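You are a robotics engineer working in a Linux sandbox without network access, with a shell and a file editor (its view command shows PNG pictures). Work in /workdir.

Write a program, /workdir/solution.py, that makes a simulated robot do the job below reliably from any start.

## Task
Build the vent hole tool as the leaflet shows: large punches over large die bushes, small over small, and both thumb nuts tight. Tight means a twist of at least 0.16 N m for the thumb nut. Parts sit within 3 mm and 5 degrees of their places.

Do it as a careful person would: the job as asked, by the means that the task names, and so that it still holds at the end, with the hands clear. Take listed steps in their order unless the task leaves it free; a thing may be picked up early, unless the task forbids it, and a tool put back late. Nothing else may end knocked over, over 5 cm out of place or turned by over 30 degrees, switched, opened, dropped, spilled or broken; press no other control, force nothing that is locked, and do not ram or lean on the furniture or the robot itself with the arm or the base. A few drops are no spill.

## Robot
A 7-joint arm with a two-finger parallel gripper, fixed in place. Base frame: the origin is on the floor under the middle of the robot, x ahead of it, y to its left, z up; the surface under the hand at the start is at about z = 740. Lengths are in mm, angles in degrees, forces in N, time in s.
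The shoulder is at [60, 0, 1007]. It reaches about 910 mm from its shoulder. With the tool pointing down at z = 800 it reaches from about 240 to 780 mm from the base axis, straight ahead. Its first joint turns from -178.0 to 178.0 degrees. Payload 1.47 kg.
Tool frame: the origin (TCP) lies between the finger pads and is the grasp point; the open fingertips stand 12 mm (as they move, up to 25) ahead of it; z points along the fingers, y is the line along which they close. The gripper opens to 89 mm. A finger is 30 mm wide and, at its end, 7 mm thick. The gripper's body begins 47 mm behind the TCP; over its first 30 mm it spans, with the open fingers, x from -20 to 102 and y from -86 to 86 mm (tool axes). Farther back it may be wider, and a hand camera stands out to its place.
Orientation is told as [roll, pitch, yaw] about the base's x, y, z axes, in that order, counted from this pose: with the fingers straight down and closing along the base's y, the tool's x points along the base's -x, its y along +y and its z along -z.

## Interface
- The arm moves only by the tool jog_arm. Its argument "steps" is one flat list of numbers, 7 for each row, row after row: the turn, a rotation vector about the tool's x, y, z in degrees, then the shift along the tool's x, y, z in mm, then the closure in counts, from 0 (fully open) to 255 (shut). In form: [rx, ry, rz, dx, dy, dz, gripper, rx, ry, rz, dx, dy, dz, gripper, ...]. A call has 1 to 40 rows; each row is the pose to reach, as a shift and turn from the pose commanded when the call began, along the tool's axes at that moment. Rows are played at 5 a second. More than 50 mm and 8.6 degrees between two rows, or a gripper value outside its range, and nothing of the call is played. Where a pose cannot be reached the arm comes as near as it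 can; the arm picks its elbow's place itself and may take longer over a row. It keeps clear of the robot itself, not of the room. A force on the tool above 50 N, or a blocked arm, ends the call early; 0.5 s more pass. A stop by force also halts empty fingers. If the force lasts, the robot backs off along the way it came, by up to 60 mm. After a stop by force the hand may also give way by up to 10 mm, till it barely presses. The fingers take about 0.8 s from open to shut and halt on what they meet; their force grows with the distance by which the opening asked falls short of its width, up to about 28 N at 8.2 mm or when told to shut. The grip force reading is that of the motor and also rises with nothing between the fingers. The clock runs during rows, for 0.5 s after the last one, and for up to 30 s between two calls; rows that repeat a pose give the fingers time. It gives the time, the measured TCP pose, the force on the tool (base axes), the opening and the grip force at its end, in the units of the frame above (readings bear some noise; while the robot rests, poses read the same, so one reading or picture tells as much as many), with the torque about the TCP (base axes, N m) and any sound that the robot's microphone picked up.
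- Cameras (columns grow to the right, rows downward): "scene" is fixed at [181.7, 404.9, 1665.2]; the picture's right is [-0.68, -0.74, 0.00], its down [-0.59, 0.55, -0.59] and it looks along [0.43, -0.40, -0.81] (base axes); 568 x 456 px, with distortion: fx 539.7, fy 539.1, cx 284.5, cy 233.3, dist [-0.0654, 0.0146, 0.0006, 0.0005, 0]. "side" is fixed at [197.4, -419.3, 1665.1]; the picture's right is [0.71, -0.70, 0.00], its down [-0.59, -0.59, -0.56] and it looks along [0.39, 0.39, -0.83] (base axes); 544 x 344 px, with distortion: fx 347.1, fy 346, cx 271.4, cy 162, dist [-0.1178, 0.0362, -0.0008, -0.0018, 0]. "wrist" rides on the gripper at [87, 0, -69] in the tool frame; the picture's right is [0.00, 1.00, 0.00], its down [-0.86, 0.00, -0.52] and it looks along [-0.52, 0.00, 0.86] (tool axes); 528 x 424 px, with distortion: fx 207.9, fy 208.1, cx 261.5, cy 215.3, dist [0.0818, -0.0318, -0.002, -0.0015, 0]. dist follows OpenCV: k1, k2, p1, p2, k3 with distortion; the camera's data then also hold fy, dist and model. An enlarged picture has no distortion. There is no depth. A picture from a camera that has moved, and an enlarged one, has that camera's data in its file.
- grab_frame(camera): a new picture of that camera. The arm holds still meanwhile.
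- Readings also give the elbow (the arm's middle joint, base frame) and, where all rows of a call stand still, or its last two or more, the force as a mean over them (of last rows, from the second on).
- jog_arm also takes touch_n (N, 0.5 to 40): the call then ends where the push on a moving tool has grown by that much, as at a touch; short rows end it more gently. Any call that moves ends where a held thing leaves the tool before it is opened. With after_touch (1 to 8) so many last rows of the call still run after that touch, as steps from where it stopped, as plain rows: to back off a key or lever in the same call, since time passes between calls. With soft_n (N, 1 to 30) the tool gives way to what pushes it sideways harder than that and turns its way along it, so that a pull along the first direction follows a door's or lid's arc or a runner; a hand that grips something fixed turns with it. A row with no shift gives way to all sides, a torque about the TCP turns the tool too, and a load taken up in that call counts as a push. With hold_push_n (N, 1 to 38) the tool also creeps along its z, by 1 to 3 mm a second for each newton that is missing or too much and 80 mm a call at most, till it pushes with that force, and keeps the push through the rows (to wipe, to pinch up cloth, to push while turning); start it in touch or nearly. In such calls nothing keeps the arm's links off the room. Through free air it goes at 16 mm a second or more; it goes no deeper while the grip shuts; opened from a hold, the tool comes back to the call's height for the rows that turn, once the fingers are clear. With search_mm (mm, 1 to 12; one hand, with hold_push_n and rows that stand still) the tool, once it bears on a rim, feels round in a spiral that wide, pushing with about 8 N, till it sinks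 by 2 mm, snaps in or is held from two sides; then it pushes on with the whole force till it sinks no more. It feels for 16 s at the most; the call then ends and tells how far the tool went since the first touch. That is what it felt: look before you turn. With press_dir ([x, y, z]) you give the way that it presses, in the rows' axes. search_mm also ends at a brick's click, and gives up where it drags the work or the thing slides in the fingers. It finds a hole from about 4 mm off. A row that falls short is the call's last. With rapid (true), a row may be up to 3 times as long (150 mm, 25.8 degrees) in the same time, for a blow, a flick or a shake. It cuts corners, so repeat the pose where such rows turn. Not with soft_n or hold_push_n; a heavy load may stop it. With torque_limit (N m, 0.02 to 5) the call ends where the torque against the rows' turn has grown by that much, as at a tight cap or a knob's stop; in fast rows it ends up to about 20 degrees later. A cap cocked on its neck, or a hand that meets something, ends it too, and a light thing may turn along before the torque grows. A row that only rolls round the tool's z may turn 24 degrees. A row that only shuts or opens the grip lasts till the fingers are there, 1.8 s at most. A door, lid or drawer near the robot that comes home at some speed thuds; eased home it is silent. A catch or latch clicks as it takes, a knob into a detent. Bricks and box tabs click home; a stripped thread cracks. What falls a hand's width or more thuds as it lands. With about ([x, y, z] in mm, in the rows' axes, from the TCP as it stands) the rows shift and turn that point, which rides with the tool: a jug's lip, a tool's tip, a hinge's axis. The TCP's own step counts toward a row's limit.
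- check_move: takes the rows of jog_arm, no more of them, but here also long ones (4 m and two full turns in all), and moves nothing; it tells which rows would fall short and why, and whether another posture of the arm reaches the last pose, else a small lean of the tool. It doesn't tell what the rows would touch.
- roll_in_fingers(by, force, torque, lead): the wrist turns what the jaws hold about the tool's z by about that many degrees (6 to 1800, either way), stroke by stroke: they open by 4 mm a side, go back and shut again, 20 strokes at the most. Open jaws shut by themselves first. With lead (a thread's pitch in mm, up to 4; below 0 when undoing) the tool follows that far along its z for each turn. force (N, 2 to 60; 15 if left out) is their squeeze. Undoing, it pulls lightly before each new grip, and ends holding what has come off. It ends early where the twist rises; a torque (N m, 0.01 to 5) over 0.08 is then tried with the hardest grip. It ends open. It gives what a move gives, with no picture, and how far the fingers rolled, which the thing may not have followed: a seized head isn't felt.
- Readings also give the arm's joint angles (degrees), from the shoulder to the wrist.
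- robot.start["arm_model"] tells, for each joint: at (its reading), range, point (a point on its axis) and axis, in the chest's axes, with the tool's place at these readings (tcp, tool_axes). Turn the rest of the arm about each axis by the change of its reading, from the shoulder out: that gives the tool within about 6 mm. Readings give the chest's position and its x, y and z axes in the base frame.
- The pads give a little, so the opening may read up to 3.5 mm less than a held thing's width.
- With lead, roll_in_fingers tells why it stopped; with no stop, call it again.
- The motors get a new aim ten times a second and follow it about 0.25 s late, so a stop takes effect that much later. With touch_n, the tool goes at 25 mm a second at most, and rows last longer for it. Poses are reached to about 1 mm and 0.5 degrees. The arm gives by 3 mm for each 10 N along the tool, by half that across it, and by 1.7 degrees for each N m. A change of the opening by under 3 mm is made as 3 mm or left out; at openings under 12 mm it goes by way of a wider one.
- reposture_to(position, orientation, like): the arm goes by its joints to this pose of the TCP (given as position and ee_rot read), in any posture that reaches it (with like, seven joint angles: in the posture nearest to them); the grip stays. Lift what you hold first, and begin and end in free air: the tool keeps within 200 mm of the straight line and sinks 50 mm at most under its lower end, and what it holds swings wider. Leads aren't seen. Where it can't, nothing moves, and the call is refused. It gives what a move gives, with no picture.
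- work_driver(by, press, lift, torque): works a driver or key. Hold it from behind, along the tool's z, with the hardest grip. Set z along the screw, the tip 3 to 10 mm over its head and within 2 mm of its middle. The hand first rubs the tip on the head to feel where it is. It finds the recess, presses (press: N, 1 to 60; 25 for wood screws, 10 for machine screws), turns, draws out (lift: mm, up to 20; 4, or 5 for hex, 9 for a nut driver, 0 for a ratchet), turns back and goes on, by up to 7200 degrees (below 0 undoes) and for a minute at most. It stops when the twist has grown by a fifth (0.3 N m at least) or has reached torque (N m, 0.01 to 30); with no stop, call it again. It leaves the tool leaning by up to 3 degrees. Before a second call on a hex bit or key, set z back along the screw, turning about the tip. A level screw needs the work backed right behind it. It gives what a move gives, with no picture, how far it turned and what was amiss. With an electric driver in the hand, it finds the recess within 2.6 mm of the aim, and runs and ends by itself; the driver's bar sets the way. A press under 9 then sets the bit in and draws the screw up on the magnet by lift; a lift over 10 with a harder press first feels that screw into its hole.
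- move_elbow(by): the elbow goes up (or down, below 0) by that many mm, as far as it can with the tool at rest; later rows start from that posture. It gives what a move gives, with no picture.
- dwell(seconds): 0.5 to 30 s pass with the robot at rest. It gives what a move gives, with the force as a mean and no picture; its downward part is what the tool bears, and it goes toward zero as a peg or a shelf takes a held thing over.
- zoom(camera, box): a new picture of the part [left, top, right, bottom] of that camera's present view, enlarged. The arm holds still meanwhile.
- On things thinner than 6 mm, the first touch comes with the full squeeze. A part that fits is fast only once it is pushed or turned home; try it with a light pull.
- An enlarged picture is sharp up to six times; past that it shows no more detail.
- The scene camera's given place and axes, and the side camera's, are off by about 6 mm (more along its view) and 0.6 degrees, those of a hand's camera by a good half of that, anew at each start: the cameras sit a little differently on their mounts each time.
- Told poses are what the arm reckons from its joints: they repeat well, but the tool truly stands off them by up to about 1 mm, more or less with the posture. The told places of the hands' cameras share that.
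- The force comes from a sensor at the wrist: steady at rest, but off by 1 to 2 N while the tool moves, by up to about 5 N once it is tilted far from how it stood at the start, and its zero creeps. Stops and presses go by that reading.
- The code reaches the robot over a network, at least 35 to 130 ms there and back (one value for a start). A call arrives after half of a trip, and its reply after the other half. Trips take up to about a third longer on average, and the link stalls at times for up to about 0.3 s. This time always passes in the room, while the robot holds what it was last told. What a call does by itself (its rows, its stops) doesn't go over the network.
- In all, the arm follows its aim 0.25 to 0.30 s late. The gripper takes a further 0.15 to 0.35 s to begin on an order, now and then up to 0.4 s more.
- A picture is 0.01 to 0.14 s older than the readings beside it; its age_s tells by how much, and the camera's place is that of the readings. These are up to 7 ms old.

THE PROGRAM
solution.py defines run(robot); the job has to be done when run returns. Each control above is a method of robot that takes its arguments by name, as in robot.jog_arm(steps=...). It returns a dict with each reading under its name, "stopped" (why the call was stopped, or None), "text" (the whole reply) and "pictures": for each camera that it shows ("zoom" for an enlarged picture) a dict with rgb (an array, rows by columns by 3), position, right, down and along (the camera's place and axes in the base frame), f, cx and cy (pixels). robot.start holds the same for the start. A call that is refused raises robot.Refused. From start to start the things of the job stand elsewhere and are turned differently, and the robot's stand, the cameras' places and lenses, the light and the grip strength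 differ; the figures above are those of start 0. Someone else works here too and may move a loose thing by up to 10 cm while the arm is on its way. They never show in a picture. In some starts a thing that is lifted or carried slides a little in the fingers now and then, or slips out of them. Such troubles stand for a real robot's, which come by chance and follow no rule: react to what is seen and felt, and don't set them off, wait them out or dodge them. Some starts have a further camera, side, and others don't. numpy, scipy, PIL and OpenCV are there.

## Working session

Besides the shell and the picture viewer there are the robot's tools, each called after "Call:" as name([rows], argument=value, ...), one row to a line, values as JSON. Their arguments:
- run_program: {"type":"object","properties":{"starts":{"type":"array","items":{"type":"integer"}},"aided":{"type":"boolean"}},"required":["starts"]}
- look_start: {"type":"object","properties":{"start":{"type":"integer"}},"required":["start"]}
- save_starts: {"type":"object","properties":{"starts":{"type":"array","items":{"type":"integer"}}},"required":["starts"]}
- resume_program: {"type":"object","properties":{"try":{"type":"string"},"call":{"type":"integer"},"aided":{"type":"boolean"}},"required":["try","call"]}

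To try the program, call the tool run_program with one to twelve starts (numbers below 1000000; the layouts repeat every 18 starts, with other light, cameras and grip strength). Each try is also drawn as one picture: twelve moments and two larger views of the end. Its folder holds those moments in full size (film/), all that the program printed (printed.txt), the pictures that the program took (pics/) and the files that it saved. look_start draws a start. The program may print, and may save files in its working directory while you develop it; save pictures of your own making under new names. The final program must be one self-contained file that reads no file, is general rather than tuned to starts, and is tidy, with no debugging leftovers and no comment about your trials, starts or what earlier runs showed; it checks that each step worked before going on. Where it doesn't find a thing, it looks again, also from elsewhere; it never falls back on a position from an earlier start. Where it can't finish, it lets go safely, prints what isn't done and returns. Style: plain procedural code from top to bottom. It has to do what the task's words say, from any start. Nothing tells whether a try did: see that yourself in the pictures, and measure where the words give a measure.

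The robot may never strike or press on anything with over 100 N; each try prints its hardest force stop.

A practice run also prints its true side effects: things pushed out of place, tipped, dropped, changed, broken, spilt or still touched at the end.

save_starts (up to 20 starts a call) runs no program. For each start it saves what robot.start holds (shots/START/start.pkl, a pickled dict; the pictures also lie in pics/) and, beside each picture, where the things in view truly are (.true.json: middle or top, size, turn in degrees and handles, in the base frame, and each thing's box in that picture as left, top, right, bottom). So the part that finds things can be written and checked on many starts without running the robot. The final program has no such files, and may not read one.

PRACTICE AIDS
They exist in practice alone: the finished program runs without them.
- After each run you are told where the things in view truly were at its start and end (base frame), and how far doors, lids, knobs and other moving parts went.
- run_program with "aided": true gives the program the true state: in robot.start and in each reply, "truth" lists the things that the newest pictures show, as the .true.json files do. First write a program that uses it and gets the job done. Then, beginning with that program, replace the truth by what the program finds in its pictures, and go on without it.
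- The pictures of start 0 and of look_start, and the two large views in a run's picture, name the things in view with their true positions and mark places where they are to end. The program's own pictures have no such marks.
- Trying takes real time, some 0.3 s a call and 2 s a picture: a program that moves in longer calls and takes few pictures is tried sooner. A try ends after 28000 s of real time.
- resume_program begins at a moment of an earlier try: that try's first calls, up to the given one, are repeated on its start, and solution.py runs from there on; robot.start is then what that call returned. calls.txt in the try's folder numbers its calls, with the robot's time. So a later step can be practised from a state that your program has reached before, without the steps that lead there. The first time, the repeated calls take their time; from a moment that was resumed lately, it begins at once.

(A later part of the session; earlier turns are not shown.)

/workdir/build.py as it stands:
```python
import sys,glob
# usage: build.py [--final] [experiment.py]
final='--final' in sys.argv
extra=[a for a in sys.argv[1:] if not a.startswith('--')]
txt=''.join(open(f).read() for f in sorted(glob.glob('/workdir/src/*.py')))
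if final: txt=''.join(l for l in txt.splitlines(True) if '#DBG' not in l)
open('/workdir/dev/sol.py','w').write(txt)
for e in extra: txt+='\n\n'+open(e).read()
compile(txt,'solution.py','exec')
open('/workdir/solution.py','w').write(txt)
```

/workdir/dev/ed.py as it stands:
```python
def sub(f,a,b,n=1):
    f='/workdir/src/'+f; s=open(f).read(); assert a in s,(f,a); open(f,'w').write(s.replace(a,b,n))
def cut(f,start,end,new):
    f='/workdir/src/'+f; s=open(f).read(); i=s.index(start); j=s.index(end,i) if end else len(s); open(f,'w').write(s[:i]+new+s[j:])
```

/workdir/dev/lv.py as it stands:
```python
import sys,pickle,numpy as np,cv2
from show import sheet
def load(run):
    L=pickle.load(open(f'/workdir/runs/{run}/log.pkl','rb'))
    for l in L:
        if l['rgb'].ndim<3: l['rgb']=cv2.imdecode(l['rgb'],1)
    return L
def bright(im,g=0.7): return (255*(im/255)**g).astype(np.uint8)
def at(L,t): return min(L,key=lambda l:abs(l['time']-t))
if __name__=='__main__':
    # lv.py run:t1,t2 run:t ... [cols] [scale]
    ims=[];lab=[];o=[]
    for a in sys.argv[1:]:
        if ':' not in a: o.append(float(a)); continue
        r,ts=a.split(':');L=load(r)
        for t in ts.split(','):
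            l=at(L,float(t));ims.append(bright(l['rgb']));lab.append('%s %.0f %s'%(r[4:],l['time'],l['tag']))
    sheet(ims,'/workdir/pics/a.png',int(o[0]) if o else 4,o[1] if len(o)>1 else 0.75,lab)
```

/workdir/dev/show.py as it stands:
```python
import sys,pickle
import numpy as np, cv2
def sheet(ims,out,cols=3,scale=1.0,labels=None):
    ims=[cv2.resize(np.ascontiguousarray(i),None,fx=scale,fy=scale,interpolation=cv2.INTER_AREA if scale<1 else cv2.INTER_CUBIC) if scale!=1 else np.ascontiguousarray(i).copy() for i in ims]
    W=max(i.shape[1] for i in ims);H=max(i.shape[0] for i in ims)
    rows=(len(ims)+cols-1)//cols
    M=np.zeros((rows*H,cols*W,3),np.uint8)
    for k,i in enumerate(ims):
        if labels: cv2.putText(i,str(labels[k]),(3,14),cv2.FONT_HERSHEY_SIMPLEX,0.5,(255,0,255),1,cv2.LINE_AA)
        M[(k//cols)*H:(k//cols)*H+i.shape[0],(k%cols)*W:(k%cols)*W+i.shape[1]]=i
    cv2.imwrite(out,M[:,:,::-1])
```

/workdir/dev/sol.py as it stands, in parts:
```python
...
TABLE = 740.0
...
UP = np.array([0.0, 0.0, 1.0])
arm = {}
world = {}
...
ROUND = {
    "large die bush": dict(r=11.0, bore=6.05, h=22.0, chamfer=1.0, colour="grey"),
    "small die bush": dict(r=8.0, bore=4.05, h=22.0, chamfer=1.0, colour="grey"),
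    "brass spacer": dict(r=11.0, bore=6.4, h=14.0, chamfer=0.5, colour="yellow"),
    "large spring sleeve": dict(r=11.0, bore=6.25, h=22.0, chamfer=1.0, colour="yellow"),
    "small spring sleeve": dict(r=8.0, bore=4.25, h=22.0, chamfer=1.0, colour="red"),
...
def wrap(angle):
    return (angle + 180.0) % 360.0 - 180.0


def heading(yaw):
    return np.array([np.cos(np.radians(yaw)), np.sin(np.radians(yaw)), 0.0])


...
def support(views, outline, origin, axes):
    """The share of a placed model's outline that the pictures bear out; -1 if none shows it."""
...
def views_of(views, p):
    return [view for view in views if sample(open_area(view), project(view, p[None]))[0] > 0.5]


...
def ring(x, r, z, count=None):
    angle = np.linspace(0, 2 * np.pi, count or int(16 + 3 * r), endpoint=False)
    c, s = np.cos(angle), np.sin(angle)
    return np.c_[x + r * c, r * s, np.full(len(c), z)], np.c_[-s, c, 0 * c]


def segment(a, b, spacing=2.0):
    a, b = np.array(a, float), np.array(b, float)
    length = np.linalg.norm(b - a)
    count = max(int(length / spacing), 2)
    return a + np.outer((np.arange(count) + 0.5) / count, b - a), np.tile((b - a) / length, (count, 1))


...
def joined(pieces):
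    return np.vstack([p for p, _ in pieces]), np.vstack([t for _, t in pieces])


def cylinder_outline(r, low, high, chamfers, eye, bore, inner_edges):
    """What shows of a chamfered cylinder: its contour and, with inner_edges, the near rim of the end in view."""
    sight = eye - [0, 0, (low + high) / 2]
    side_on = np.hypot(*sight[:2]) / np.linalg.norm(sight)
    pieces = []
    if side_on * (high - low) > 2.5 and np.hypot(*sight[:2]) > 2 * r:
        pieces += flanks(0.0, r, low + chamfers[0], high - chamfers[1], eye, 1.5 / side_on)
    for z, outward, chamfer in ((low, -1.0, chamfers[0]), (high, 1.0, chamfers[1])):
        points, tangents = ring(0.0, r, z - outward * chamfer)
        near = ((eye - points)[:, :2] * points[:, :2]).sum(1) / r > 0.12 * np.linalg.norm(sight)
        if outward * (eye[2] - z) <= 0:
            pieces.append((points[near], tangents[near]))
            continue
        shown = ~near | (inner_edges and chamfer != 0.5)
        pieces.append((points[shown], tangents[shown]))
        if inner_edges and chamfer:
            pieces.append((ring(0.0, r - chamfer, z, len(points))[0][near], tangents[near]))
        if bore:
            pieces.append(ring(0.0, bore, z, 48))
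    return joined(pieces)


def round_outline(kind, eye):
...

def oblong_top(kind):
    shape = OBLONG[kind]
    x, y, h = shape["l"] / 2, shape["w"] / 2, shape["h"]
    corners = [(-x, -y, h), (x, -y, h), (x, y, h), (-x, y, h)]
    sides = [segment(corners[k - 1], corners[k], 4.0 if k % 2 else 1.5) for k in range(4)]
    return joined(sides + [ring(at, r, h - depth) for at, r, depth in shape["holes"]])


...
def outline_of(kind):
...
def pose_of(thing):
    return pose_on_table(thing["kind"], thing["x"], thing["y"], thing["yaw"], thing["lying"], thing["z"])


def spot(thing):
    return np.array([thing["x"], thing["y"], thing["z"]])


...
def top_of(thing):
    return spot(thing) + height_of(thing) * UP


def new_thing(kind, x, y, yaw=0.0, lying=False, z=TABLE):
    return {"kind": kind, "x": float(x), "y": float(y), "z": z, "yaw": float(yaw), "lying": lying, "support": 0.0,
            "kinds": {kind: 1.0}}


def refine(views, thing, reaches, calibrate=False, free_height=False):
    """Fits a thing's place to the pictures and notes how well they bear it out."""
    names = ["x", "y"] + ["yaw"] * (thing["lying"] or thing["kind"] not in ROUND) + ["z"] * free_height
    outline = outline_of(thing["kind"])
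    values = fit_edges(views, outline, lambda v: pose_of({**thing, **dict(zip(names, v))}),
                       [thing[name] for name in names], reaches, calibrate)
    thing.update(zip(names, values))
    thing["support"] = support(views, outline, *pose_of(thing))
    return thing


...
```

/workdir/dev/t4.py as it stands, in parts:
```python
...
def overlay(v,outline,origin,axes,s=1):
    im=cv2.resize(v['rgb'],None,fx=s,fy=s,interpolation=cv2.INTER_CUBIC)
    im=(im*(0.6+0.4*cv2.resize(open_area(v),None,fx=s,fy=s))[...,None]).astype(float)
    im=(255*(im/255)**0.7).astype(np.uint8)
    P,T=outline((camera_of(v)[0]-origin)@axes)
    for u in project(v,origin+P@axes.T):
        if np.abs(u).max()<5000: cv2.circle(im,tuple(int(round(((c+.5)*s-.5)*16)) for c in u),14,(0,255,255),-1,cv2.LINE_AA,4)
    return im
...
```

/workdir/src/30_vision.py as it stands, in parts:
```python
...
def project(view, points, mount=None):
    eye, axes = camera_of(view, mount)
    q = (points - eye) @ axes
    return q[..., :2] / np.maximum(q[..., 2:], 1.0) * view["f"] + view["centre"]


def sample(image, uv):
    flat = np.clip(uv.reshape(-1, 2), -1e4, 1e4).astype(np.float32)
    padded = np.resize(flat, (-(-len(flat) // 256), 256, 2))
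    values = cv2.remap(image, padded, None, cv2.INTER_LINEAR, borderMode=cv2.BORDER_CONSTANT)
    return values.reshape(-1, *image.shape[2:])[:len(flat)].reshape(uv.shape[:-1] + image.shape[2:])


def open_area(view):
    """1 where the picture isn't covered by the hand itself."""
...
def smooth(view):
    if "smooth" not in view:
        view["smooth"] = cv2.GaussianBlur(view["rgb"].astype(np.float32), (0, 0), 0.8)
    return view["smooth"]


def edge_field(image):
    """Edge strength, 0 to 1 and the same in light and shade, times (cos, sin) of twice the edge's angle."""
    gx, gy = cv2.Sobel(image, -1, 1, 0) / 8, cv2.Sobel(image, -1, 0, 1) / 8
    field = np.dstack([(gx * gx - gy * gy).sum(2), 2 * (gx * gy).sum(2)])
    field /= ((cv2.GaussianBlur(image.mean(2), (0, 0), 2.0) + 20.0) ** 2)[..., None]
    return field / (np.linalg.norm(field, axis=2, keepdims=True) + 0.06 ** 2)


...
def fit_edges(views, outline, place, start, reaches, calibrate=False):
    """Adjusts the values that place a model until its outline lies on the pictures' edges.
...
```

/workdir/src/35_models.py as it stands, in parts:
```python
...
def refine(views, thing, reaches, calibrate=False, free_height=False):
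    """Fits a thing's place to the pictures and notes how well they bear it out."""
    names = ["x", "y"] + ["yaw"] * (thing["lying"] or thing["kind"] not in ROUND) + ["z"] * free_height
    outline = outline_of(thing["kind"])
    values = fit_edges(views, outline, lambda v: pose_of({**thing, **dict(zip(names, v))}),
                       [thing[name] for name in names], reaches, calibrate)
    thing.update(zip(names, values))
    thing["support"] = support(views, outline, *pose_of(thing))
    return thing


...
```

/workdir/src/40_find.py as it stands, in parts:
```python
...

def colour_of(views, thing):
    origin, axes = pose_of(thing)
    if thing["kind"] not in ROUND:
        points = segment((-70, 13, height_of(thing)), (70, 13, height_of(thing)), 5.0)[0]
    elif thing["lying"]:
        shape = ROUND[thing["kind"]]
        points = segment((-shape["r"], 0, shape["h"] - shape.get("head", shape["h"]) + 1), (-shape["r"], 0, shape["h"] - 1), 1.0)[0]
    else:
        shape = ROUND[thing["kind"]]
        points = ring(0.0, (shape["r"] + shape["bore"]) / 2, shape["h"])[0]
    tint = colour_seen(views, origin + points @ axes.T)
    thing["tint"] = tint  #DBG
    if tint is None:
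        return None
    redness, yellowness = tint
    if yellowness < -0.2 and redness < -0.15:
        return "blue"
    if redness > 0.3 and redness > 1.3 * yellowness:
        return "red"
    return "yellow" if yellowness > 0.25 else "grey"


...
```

View /workdir/runs/014_start10/film.png

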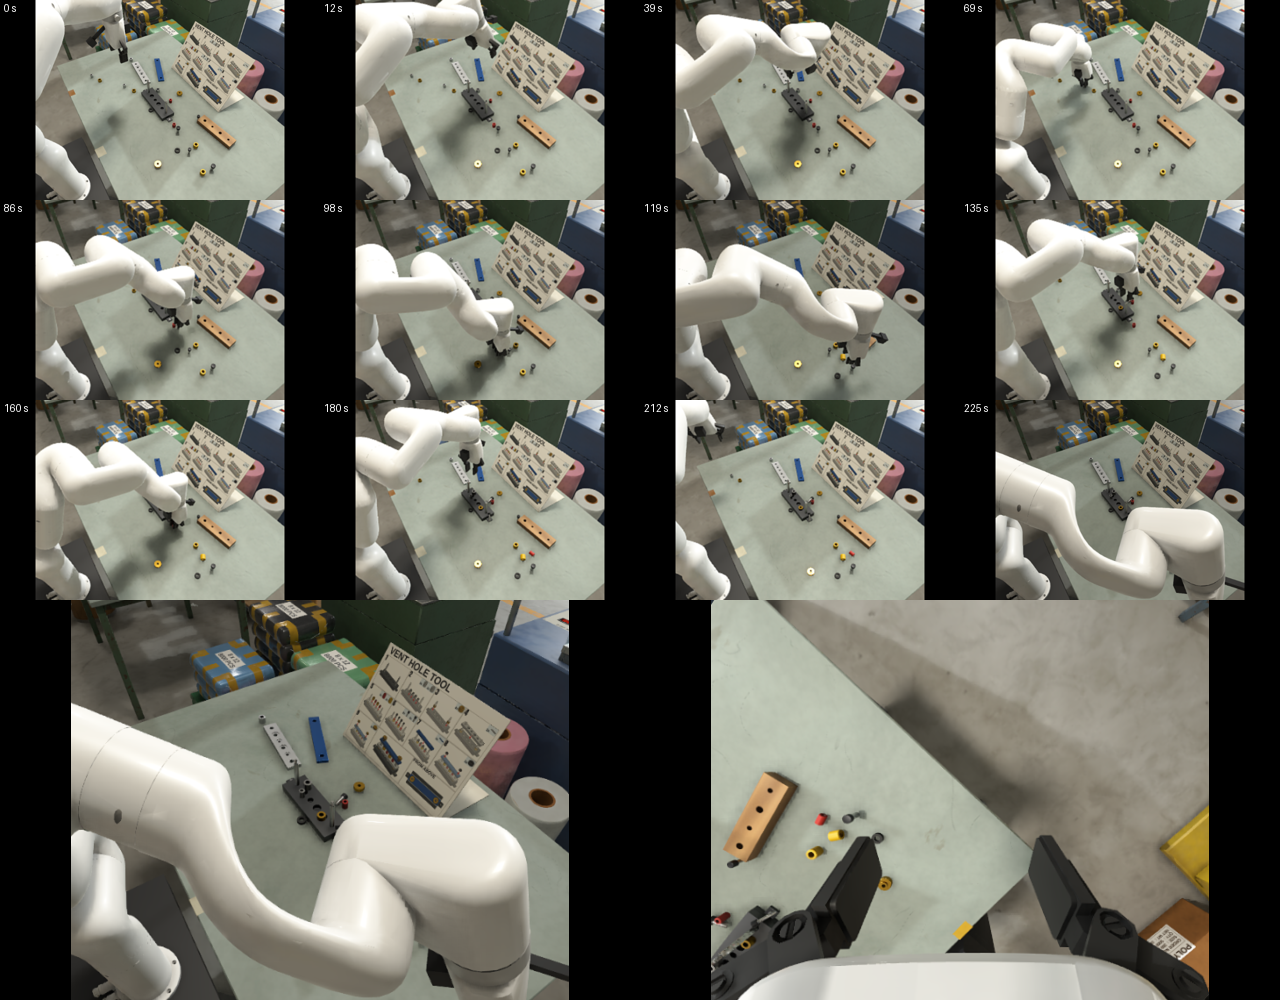

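```bash
cd /workdir/dev; cp -r ../src ../src_013; python3 - <<'E'
from ed import *
sub('35_models.py','''        shown = ~near | (inner_edges and chamfer != 0.5)
        pieces.append((points[shown], tangents[shown]))
        if inner_edges and chamfer:
            pieces.append((ring(0.0, r - chamfer, z, len(points))[0][near], tangents[near]))
        if bore:
            pieces.append(ring(0.0, bore, z, 48))
    return joined(pieces)
''','''        shown = ~near | (inner_edges and chamfer != 0.5 and side_on < 0.95)
        pieces.append((points[shown], tangents[shown]))
        if inner_edges and chamfer and side_on < 0.95:
            pieces.append((ring(0.0, r - chamfer, z, len(points))[0][near], tangents[near]))
        if bore and side_on < 0.95:
            pieces.append(ring(0.0, bore, z, 48))
    points, tangents = joined(pieces)
    across_sight = np.abs(tangents @ sight) < 0.88 * np.linalg.norm(sight)
    return points[across_sight | (tangents[:, 2] != 0)], tangents[across_sight | (tangents[:, 2] != 0)]
''')
sub('35_models.py','''def oblong_top(kind):''','''def shaded_outline(kind, eye):
    """A lying part's contour can be faint, so lines along its side are added, across which the shading changes."""
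    shape = ROUND[kind]
    neck = shape["h"] - shape.get("head", shape["h"])
    r, low, high = (shape["shank"], 0.0, neck) if neck > shape["h"] / 2 else (shape["r"], neck, shape["h"])
    feet = [r * heading(np.degrees(np.arctan2(eye[1], eye[0])) + angle) for angle in (-34.0, -12.0, 12.0, 34.0)]
    return joined([round_outline(kind, eye)] + [segment(foot + (low + 2) * UP, foot + (high - 2) * UP) for foot in feet])


def oblong_top(kind):''')
sub('35_models.py','''    thing["support"] = support(views, outline, *pose_of(thing))
    return thing
''','''    thing["support"] = support_for(views, thing)
    return thing


def support_for(views, thing):
    outline = (lambda eye: shaded_outline(thing["kind"], eye)) if thing["lying"] else outline_of(thing["kind"])
    return support(views, outline, *pose_of(thing))
''')
E
cd ..; python3 build.py; cd dev; cat > dd.py <<'E'
import sol,sys; from sol import *
from lv import load,bright,at
def dataset(s):
    run=f'014_start{s}'
    a,w=pickle.load(open(f'../runs/{run}/state00.pkl','rb')); arm.update(a); world.update(w)
    drops,TR=pickle.load(open(f'../runs/{run}/drops.pkl','rb')); L=load(run)
    first={(x['name'],tuple(x['centre'])) for t,tr in TR if t<45 for x in tr}
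    last={(x['name'],tuple(np.round(np.array(x['centre'])/4))):x for t,tr in TR if t>drops[-1][3] for x in tr}
    T=[x for x in last.values() if not any(n==x['name'] and np.linalg.norm(np.array(c)-x['centre'])<3 for n,c in first)]
    S=[v for v in L if v['tag']=='survey']
    return L,T,S[:18],[S[18:36],S[36:54]],drops
E
cat > t9.py <<'E'
from dd import *
from t4 import overlay
from show import sheet
ims=[];lab=[]
for s in (1,3,5,7,33):
    L,T,S0,SS,drops=dataset(s)
    for x in T:
        if not 50<x['tilt']<120: continue
        c=np.array(x['centre']); v=min((l for l in L if l['tag'].startswith('dropped')),key=lambda l:np.linalg.norm(l['target'][:2]-c[:2]))
        z=TABLE if c[2]<755 else 762.
        R=[refine([v],new_thing(x['name'],c[0]+2,c[1]-1,y,True,z),(8.,3,1.5,.8,.5)) for y in np.arange(0,360,15.)]
        R.sort(key=lambda t:-t['support']); t=R[0]
        ok=sum(abs(wrap(2*(r['yaw']-t['yaw'])))<6 and np.linalg.norm(spot(r)-spot(t))<1 for r in R)
        other=max([r['support'] for r in R if abs(wrap(2*(r['yaw']-t['yaw'])))>30])
        print(s,x['name'],(spot(t)-c)[:2],'s%.2f plain %.2f other %.2f n%d'%(t['support'],support([v],outline_of(t['kind']),*pose_of(t)),other,ok),'survey',*['%.2f'%support_for(views_of(S,top_of(t)),t) for S in SS+[S0]])
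        ims.append(overlay(v,outline_of(t['kind']),*pose_of(t))[62:362,114:414])
sheet(ims,'../pics/a.png',6,0.9)
E
python3 t9.py
```

```text
1 large punch [ 3.32 -3.55] s0.26 plain 0.29 other 0.16 n1 survey 0.26 0.23 0.10
1 small spring sleeve [-0.16 -0.35] s0.47 plain 0.70 other 0.20 n4 survey 0.52 0.63 0.01
1 small punch [ 0.53 -0.86] s0.30 plain 0.34 other 0.15 n1 survey 0.45 0.51 -0.00
1 small die bush [0.92 0.2 ] s0.36 plain 0.33 other 0.19 n3 survey 0.53 0.56 0.00
3 small die bush [ 3.51 -0.65] s0.44 plain 0.43 other 0.19 n1 survey 0.35 0.33 0.00
3 small punch [ 0.84 -0.41] s0.75 plain 0.74 other 0.24 n1 survey 0.52 0.52 -0.04
3 large die bush [ 0.29 -2.25] s0.26 plain 0.32 other 0.14 n2 survey 0.31 0.27 0.00
3 large spring sleeve [0.04 0.41] s0.54 plain 0.83 other 0.44 n6 survey 0.70 0.68 -0.00
3 large punch [ 0.55 -0.16] s0.53 plain 0.52 other 0.20 n1 survey 0.54 0.56 -0.03
5 small die bush [ 0.14 -0.58] s0.42 plain 0.30 other 0.21 n1 survey 0.27 0.19 -0.00
5 small spring sleeve [-0.61 -1.52] s0.49 plain 0.73 other 0.20 n5 survey 0.49 0.35 0.08
5 large die bush [ 3.75 -3.5 ] s0.40 plain 0.33 other 0.19 n2 survey 0.41 0.35 0.02
5 large punch [-0.64 -2.21] s0.52 plain 0.67 other 0.14 n2 survey 0.32 0.41 0.03
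5 small punch [ 8.14 -5.15] s0.16 plain 0.28 other 0.15 n1 survey 0.06 0.06 0.05
7 small punch [-1.16  0.59] s0.50 plain 0.56 other 0.20 n1 survey 0.54 0.50 -0.03
7 large punch [-0.71 -0.37] s0.38 plain 0.51 other 0.14 n2 survey 0.42 0.48 0.01
7 buffer ring [-0.46 -0.71] s0.83 plain 0.97 other 0.22 n7 survey 0.76 0.78 -0.00
33 small punch [ 0.12 -0.31] s0.65 plain 0.69 other 0.27 n1 survey 0.50 0.54 0.01
33 large punch [ 0.92 -0.89] s0.50 plain 0.60 other 0.27 n2 survey 0.52 0.55 0.01
```

View /workdir/pics/a.png

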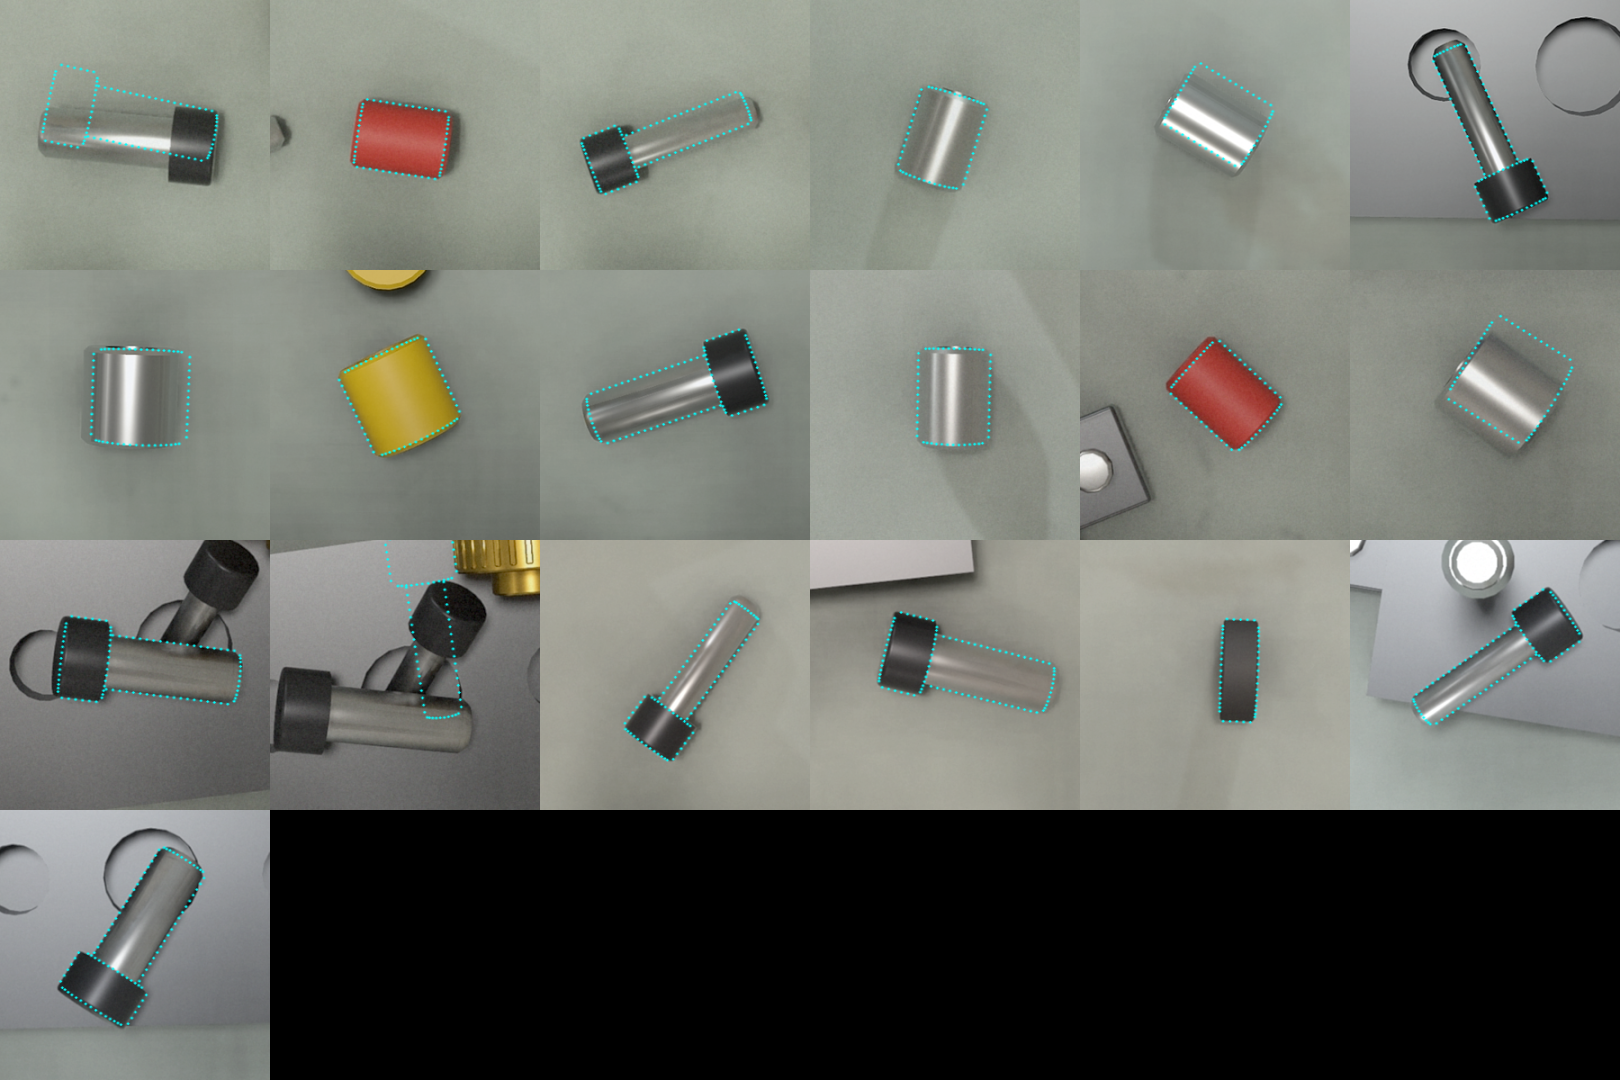

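```bash
cd /workdir/dev; cat > v8.py <<'E'
from dd import *
from show import sheet
ims=[];ims2=[];ims3=[]
for s,ts in ((1,(234,242)),(3,(202,206)),(5,(252,257)),(7,(222,))):
    L=load(f'014_start{s}')
    for t in ts:
        v=at(L,t); im=v['rgb'].astype(np.float32)[62:362,114:414]
        b=np.log(cv2.GaussianBlur(im,(0,0),1.5)+4)
        c=b[...,1]-(b[...,0]+b[...,2])/2; c-=np.median(c)
        ims.append(bright(v['rgb'])[62:362,114:414])
        ims2.append(np.dstack([np.clip(128-c*1500,0,255).astype(np.uint8)]*3))
        l=b.mean(2); l=cv2.GaussianBlur(np.log(im.mean(2)+4),(0,0),1.2)-cv2.GaussianBlur(np.log(im.mean(2)+4),(0,0),3)
        ims3.append(np.dstack([np.clip(128+l*3000,0,255).astype(np.uint8)]*3))
sheet(ims+ims2+ims3,'../pics/a.png',7,0.75)
E
python3 v8.py
```

```text
(no output)
```

View /workdir/pics/a.png

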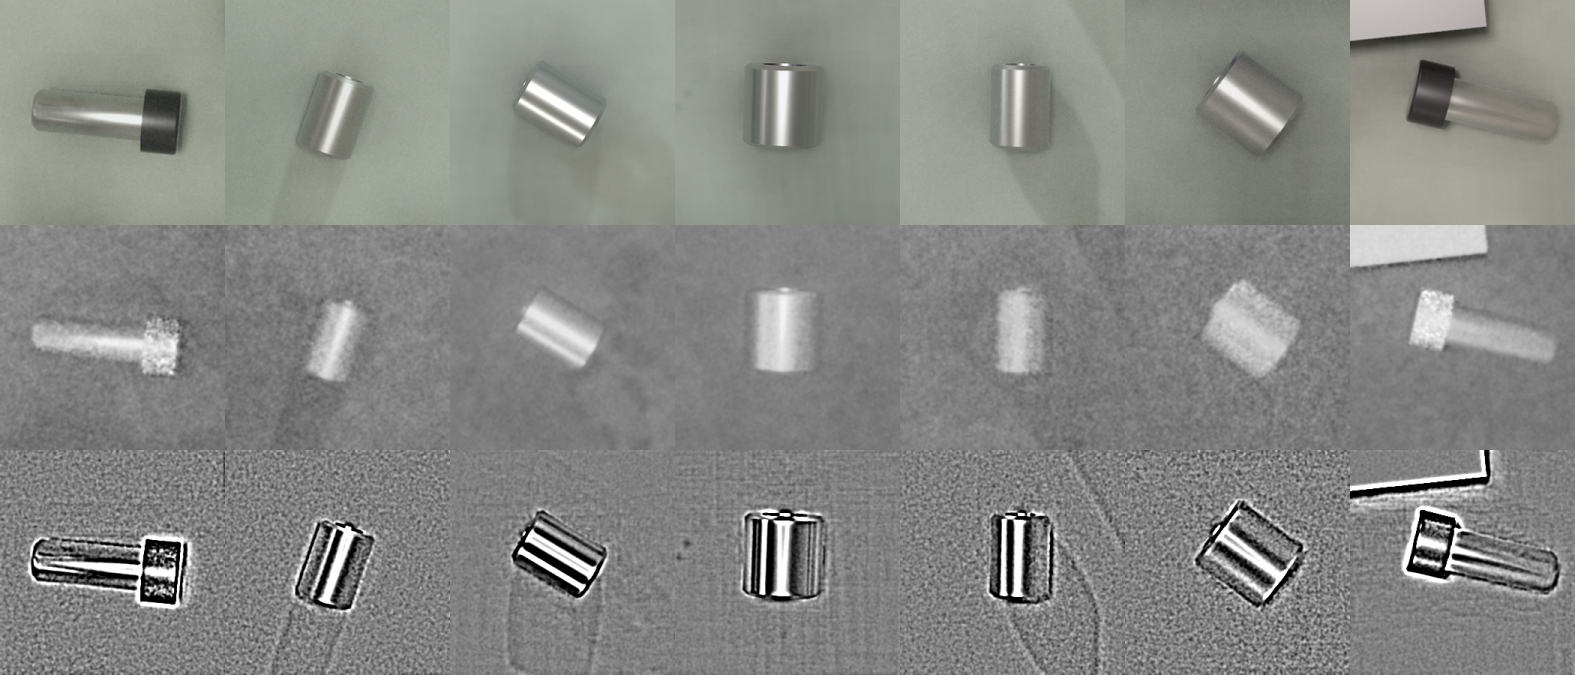

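```bash
cd /workdir/dev; python3 - <<'E'
from ed import *
cut('35_models.py','def shaded_outline','def oblong_top','')
sub('35_models.py','''    thing["support"] = support_for(views, thing)
    return thing


def support_for(views, thing):
    outline = (lambda eye: shaded_outline(thing["kind"], eye)) if thing["lying"] else outline_of(thing["kind"])
    return support(views, outline, *pose_of(thing))
''','''    thing["support"] = support(views, outline, *pose_of(thing))
    return thing
''')
sub('35_models.py','''    outline = outline_of(thing["kind"])
    values = fit_edges(''','''    outline = outline_of(thing["kind"])
    if thing["lying"] and thing["z"] == TABLE:
        views = [by_hue(view) for view in views]
    values = fit_edges(''')
sub('30_vision.py','''def edge_field(image):''','''HUE = [1.5, 900.0]  #DBG
def by_hue(view):
    """The picture by hue alone: the side of a steel part stands out from the table, and glare and shadows fade."""
    if "hue" not in view:
        logs = np.log(cv2.GaussianBlur(view["rgb"].astype(np.float32), (0, 0), HUE[0] * (view["f"] / 1250.0) ** 0.5) + 20.0)
        view["hue"] = {key: view[key] for key in ("f", "centre", "tool", "gap")}
        view["hue"]["rgb"] = 100.0 + HUE[1] * (logs - logs.mean(2, keepdims=True))
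    return view["hue"]


def edge_field(image):''')
E
cd ..; python3 build.py; cd dev; cat > t9.py <<'E'
from dd import *
from t4 import overlay
from show import sheet
D={s:dataset(s) for s in (1,3,5,7,33)}
for hue in eval(sys.argv[1]):
  sol.HUE[:]=hue; print(hue); ims=[]
  for s in D:
    L,T,S0,SS,drops=D[s]
    a,w=pickle.load(open(f'../runs/014_start{s}/state00.pkl','rb')); arm.update(a)
    for v in L: v.pop('hue',None)
    for x in T:
        c=np.array(x['centre'])
        if not 50<x['tilt']<120 or c[2]>755: continue
        v=min((l for l in L if l['tag'].startswith('dropped')),key=lambda l:np.linalg.norm(l['target'][:2]-c[:2]))
        R=[refine([v],new_thing(x['name'],c[0]+2,c[1]-1,y,True),(8.,3,1.5,.8,.5)) for y in np.arange(0,360,15.)]
        R.sort(key=lambda t:-t['support']); t=R[0]
        ok=sum(abs(wrap(2*(r['yaw']-t['yaw'])))<6 and np.linalg.norm(spot(r)-spot(t))<1 for r in R)
        other=max([r['support'] for r in R if abs(wrap(2*(r['yaw']-t['yaw'])))>30])
        print(s,x['name'][:9],np.round((spot(t)-c)[:2],1),'s%.2f o%.2f n%d'%(t['support'],other,ok),*['%.2f'%refine(views_of(S,top_of(t)),dict(t),(1.5,))['support'] for S in SS+[S0]])
        ims.append(overlay(v,outline_of(t['kind']),*pose_of(t))[62:362,114:414])
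sheet(ims,'../pics/a.png',7,0.7)
E
python3 t9.py "[(2.5,1500),(2,1000)]"
```

```text
(2.5, 1500)
1 large pun [-2.4  1.7] s0.20 o0.14 n2 0.23 0.15 0.02
1 small spr [-0.6 -0.7] s0.66 o0.26 n2 0.94 0.58 0.00
1 small pun [ 0.8 -0.7] s0.29 o0.09 n2 0.26 0.29 0.01
1 small die [-0.5  1.4] s0.23 o0.18 n2 0.19 0.17 0.01
3 small die [ 2.2 -0.5] s0.27 o0.17 n1 0.17 0.18 0.02
3 large die [-0.2  2.4] s0.26 o0.25 n1 0.26 0.27 0.00
3 large spr [ 0.1 -0.2] s0.89 o0.82 n2 0.79 0.92 0.00
3 large pun [-1.1 -0.1] s0.21 o0.10 n1 0.20 0.23 0.01
5 small die [0.4 1.3] s0.24 o0.15 n5 0.16 0.14 0.01
5 small spr [-0.5 -1.9] s0.75 o0.33 n5 0.82 0.62 0.17
5 large die [ 1.2 -2.6] s0.27 o0.25 n1 0.27 0.26 0.08
7 small pun [-1.7 -0.1] s0.24 o0.15 n1 0.28 0.28 -0.01
7 large pun [-0.3 -1.3] s0.24 o0.11 n1 0.26 0.31 0.00
7 buffer ri [-1.1 -1. ] s0.36 o0.10 n6 0.24 0.25 0.00
(2, 1000)
1 large pun [-2.8  2. ] s0.16 o0.10 n1 0.18 0.11 0.02
1 small spr [-0.4 -0.3] s0.71 o0.29 n3 0.94 0.60 -0.00
1 small pun [ 0.8 -0.7] s0.23 o0.08 n2 0.18 0.21 -0.00
1 small die [-1.5  6.2] s0.19 o0.15 n2 0.16 0.06 -0.00
3 small die [ 3.4 -0.7] s0.21 o0.13 n1 0.13 0.13 0.01
3 large die [-0.2  2.2] s0.20 o0.19 n1 0.18 0.21 0.00
3 large spr [ 0.1 -0.2] s0.89 o0.81 n3 0.80 0.92 0.00
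3 large pun [-0.8  0. ] s0.12 o0.08 n1 0.15 0.15 0.02
5 small die [0.4 1.2] s0.18 o0.11 n6 0.10 0.09 0.00
5 small spr [-0.4 -1.8] s0.77 o0.34 n5 0.82 0.67 0.17
5 large die [-0.7 -1.2] s0.20 o0.18 n3 0.17 0.16 0.07
7 small pun [-2.  -0.2] s0.19 o0.08 n1 0.22 0.20 -0.01
7 large pun [-2.  -0.4] s0.18 o0.10 n1 0.19 0.25 -0.00
7 buffer ri [-1.  -0.9] s0.26 o0.05 n6 0.19 0.19 0.00
```

```bash
cd /workdir/dev; python3 - <<'E'
from ed import *
cut('30_vision.py','HUE = [1.5','def edge_field','''def hue_of(pixels):
    logs = np.log(pixels + 6.0)
    return logs - logs.mean(-1, keepdims=True)


HUE = [1.5, 0.4, 0.12, 0.3]  #DBG
def steel_picture(view):
    """A picture that is bright where the hue is that of steel: a lying part's side hardly differs from the table otherwise."""
    if "steel" not in view:
        table, steel = world["hues"]
        soft = cv2.GaussianBlur(view["rgb"].astype(np.float32), (0, 0), HUE[0] * (view["f"] / 1250.0) ** 0.5)
        share = (hue_of(soft) - table) @ (steel - table) / np.sum((steel - table) ** 2)
        bright = 100.0 + 60.0 * np.tanh((share - HUE[1]) / HUE[2])
        view["steel"] = {key: view[key] for key in ("f", "centre", "tool", "gap")}
        view["steel"]["rgb"] = np.dstack([bright, HUE[3] * view["rgb"][..., 1], 240.0 - bright])
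    return view["steel"]


''')
sub('35_models.py','''    if thing["lying"] and thing["z"] == TABLE:
        views = [by_hue(view) for view in views]
''','''    if thing["lying"] and thing["z"] == TABLE and ROUND[thing["kind"]]["colour"] == "grey":
        views = [steel_picture(view) for view in views]
''')
sub('40_find.py','''def colour_of(views, thing):''','''def mean_hue(views, points):
    pixels = [sample(smooth(view), uv[sample(open_area(view), uv) > 0.99])
              for view in views_of(views, points.mean(0)) for uv in [project(view, points)]]
    return np.median(hue_of(np.vstack(pixels)), axis=0)


def learn_hues(views, base):
    """The hues of the table beside the base, and of the base's steel."""
    origin, axes = pose_of(base)
    lines = [np.vstack([segment((-100, side * y, z), (100, side * y, z))[0] for side in (-1, 1)]) for y, z in ((90, 0), (25, 22))]
    return [mean_hue(views, origin + line @ axes.T) for line in lines]


def colour_of(views, thing):''')
s=open('t9.py').read()
s=s.replace("arm.update(a)\n","arm.update(a); world['hues']=learn_hues(S0,w['base']); print(world['hues'][1]-world['hues'][0])\n").replace("'hue'","'steel'").replace("or c[2]>755","or c[2]>755 or 'sleeve' in x['name']")
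open('t9.py','w').write(s)
E
cd ..; python3 build.py; cd dev; python3 t9.py "[(2.5,.35,.15,.0),(2,.35,.2,.5)]"
```

```text
(2.5, 0.35, 0.15, 0.0)
[ 0.   -0.04  0.03]
1 large pun [ 2.  -1.6] s0.33 o0.14 n1 0.18 0.18 -0.03
1 small pun [ 1.2 -0.6] s0.31 o0.12 n1 -0.00 0.13 0.01
1 small die [-1.2  4.6] s0.29 o0.25 n2 0.16 0.20 0.01
[-0.   -0.04  0.04]
3 small die [-0.5  0.4] s0.41 o0.28 n2 0.28 0.27 0.02
3 large die [-1.5  7.7] s0.36 o0.34 n3 0.16 0.18 0.00
3 large pun [-3.1 -0.7] s0.34 o0.13 n1 0.22 0.19 0.03
[ 0.   -0.04  0.04]
5 small die [-0.8  8.2] s0.29 o0.29 n1 0.07 0.04 0.04
5 large die [ 0.5 -1. ] s0.34 o0.30 n4 0.23 0.08 0.02
[-0.   -0.04  0.04]
7 small pun [1.9 2.5] s0.35 o0.20 n1 0.26 0.27 -0.01
7 large pun [ 0.9 -1.3] s0.28 o0.13 n1 0.23 0.20 0.01
7 buffer ri [-0.7 -1.1] s0.65 o0.20 n5 0.22 0.22 0.01
[-0.   -0.03  0.03]
(2, 0.35, 0.2, 0.5)
[ 0.   -0.04  0.03]
1 large pun [ 2.1 -1.5] s0.33 o0.14 n1 0.28 0.26 -0.05
1 small pun [ 1.2 -0.7] s0.32 o0.13 n1 0.14 0.33 0.02
1 small die [-0.9  4.8] s0.28 o0.22 n2 0.21 0.21 -0.01
[-0.   -0.04  0.04]
3 small die [ 3.3 -0.5] s0.48 o0.29 n1 0.24 0.19 0.02
3 large die [-0.  -3.1] s0.37 o0.37 n4 0.20 0.19 0.00
3 large pun [2.5 0.3] s0.41 o0.16 n1 0.38 0.35 -0.04
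[ 0.   -0.04  0.04]
5 small die [1.3 5.2] s0.32 o0.25 n3 0.09 0.08 0.00
5 large die [ 0.1 -1.5] s0.39 o0.31 n3 0.17 0.04 0.03
[-0.   -0.04  0.04]
7 small pun [-1.7  0.1] s0.48 o0.16 n1 0.35 0.34 -0.02
7 large pun [ 1.4 -1.1] s0.33 o0.13 n1 0.31 0.33 0.01
7 buffer ri [-0.4 -0.6] s0.80 o0.19 n5 0.44 0.50 0.01
[-0.   -0.03  0.03]
```

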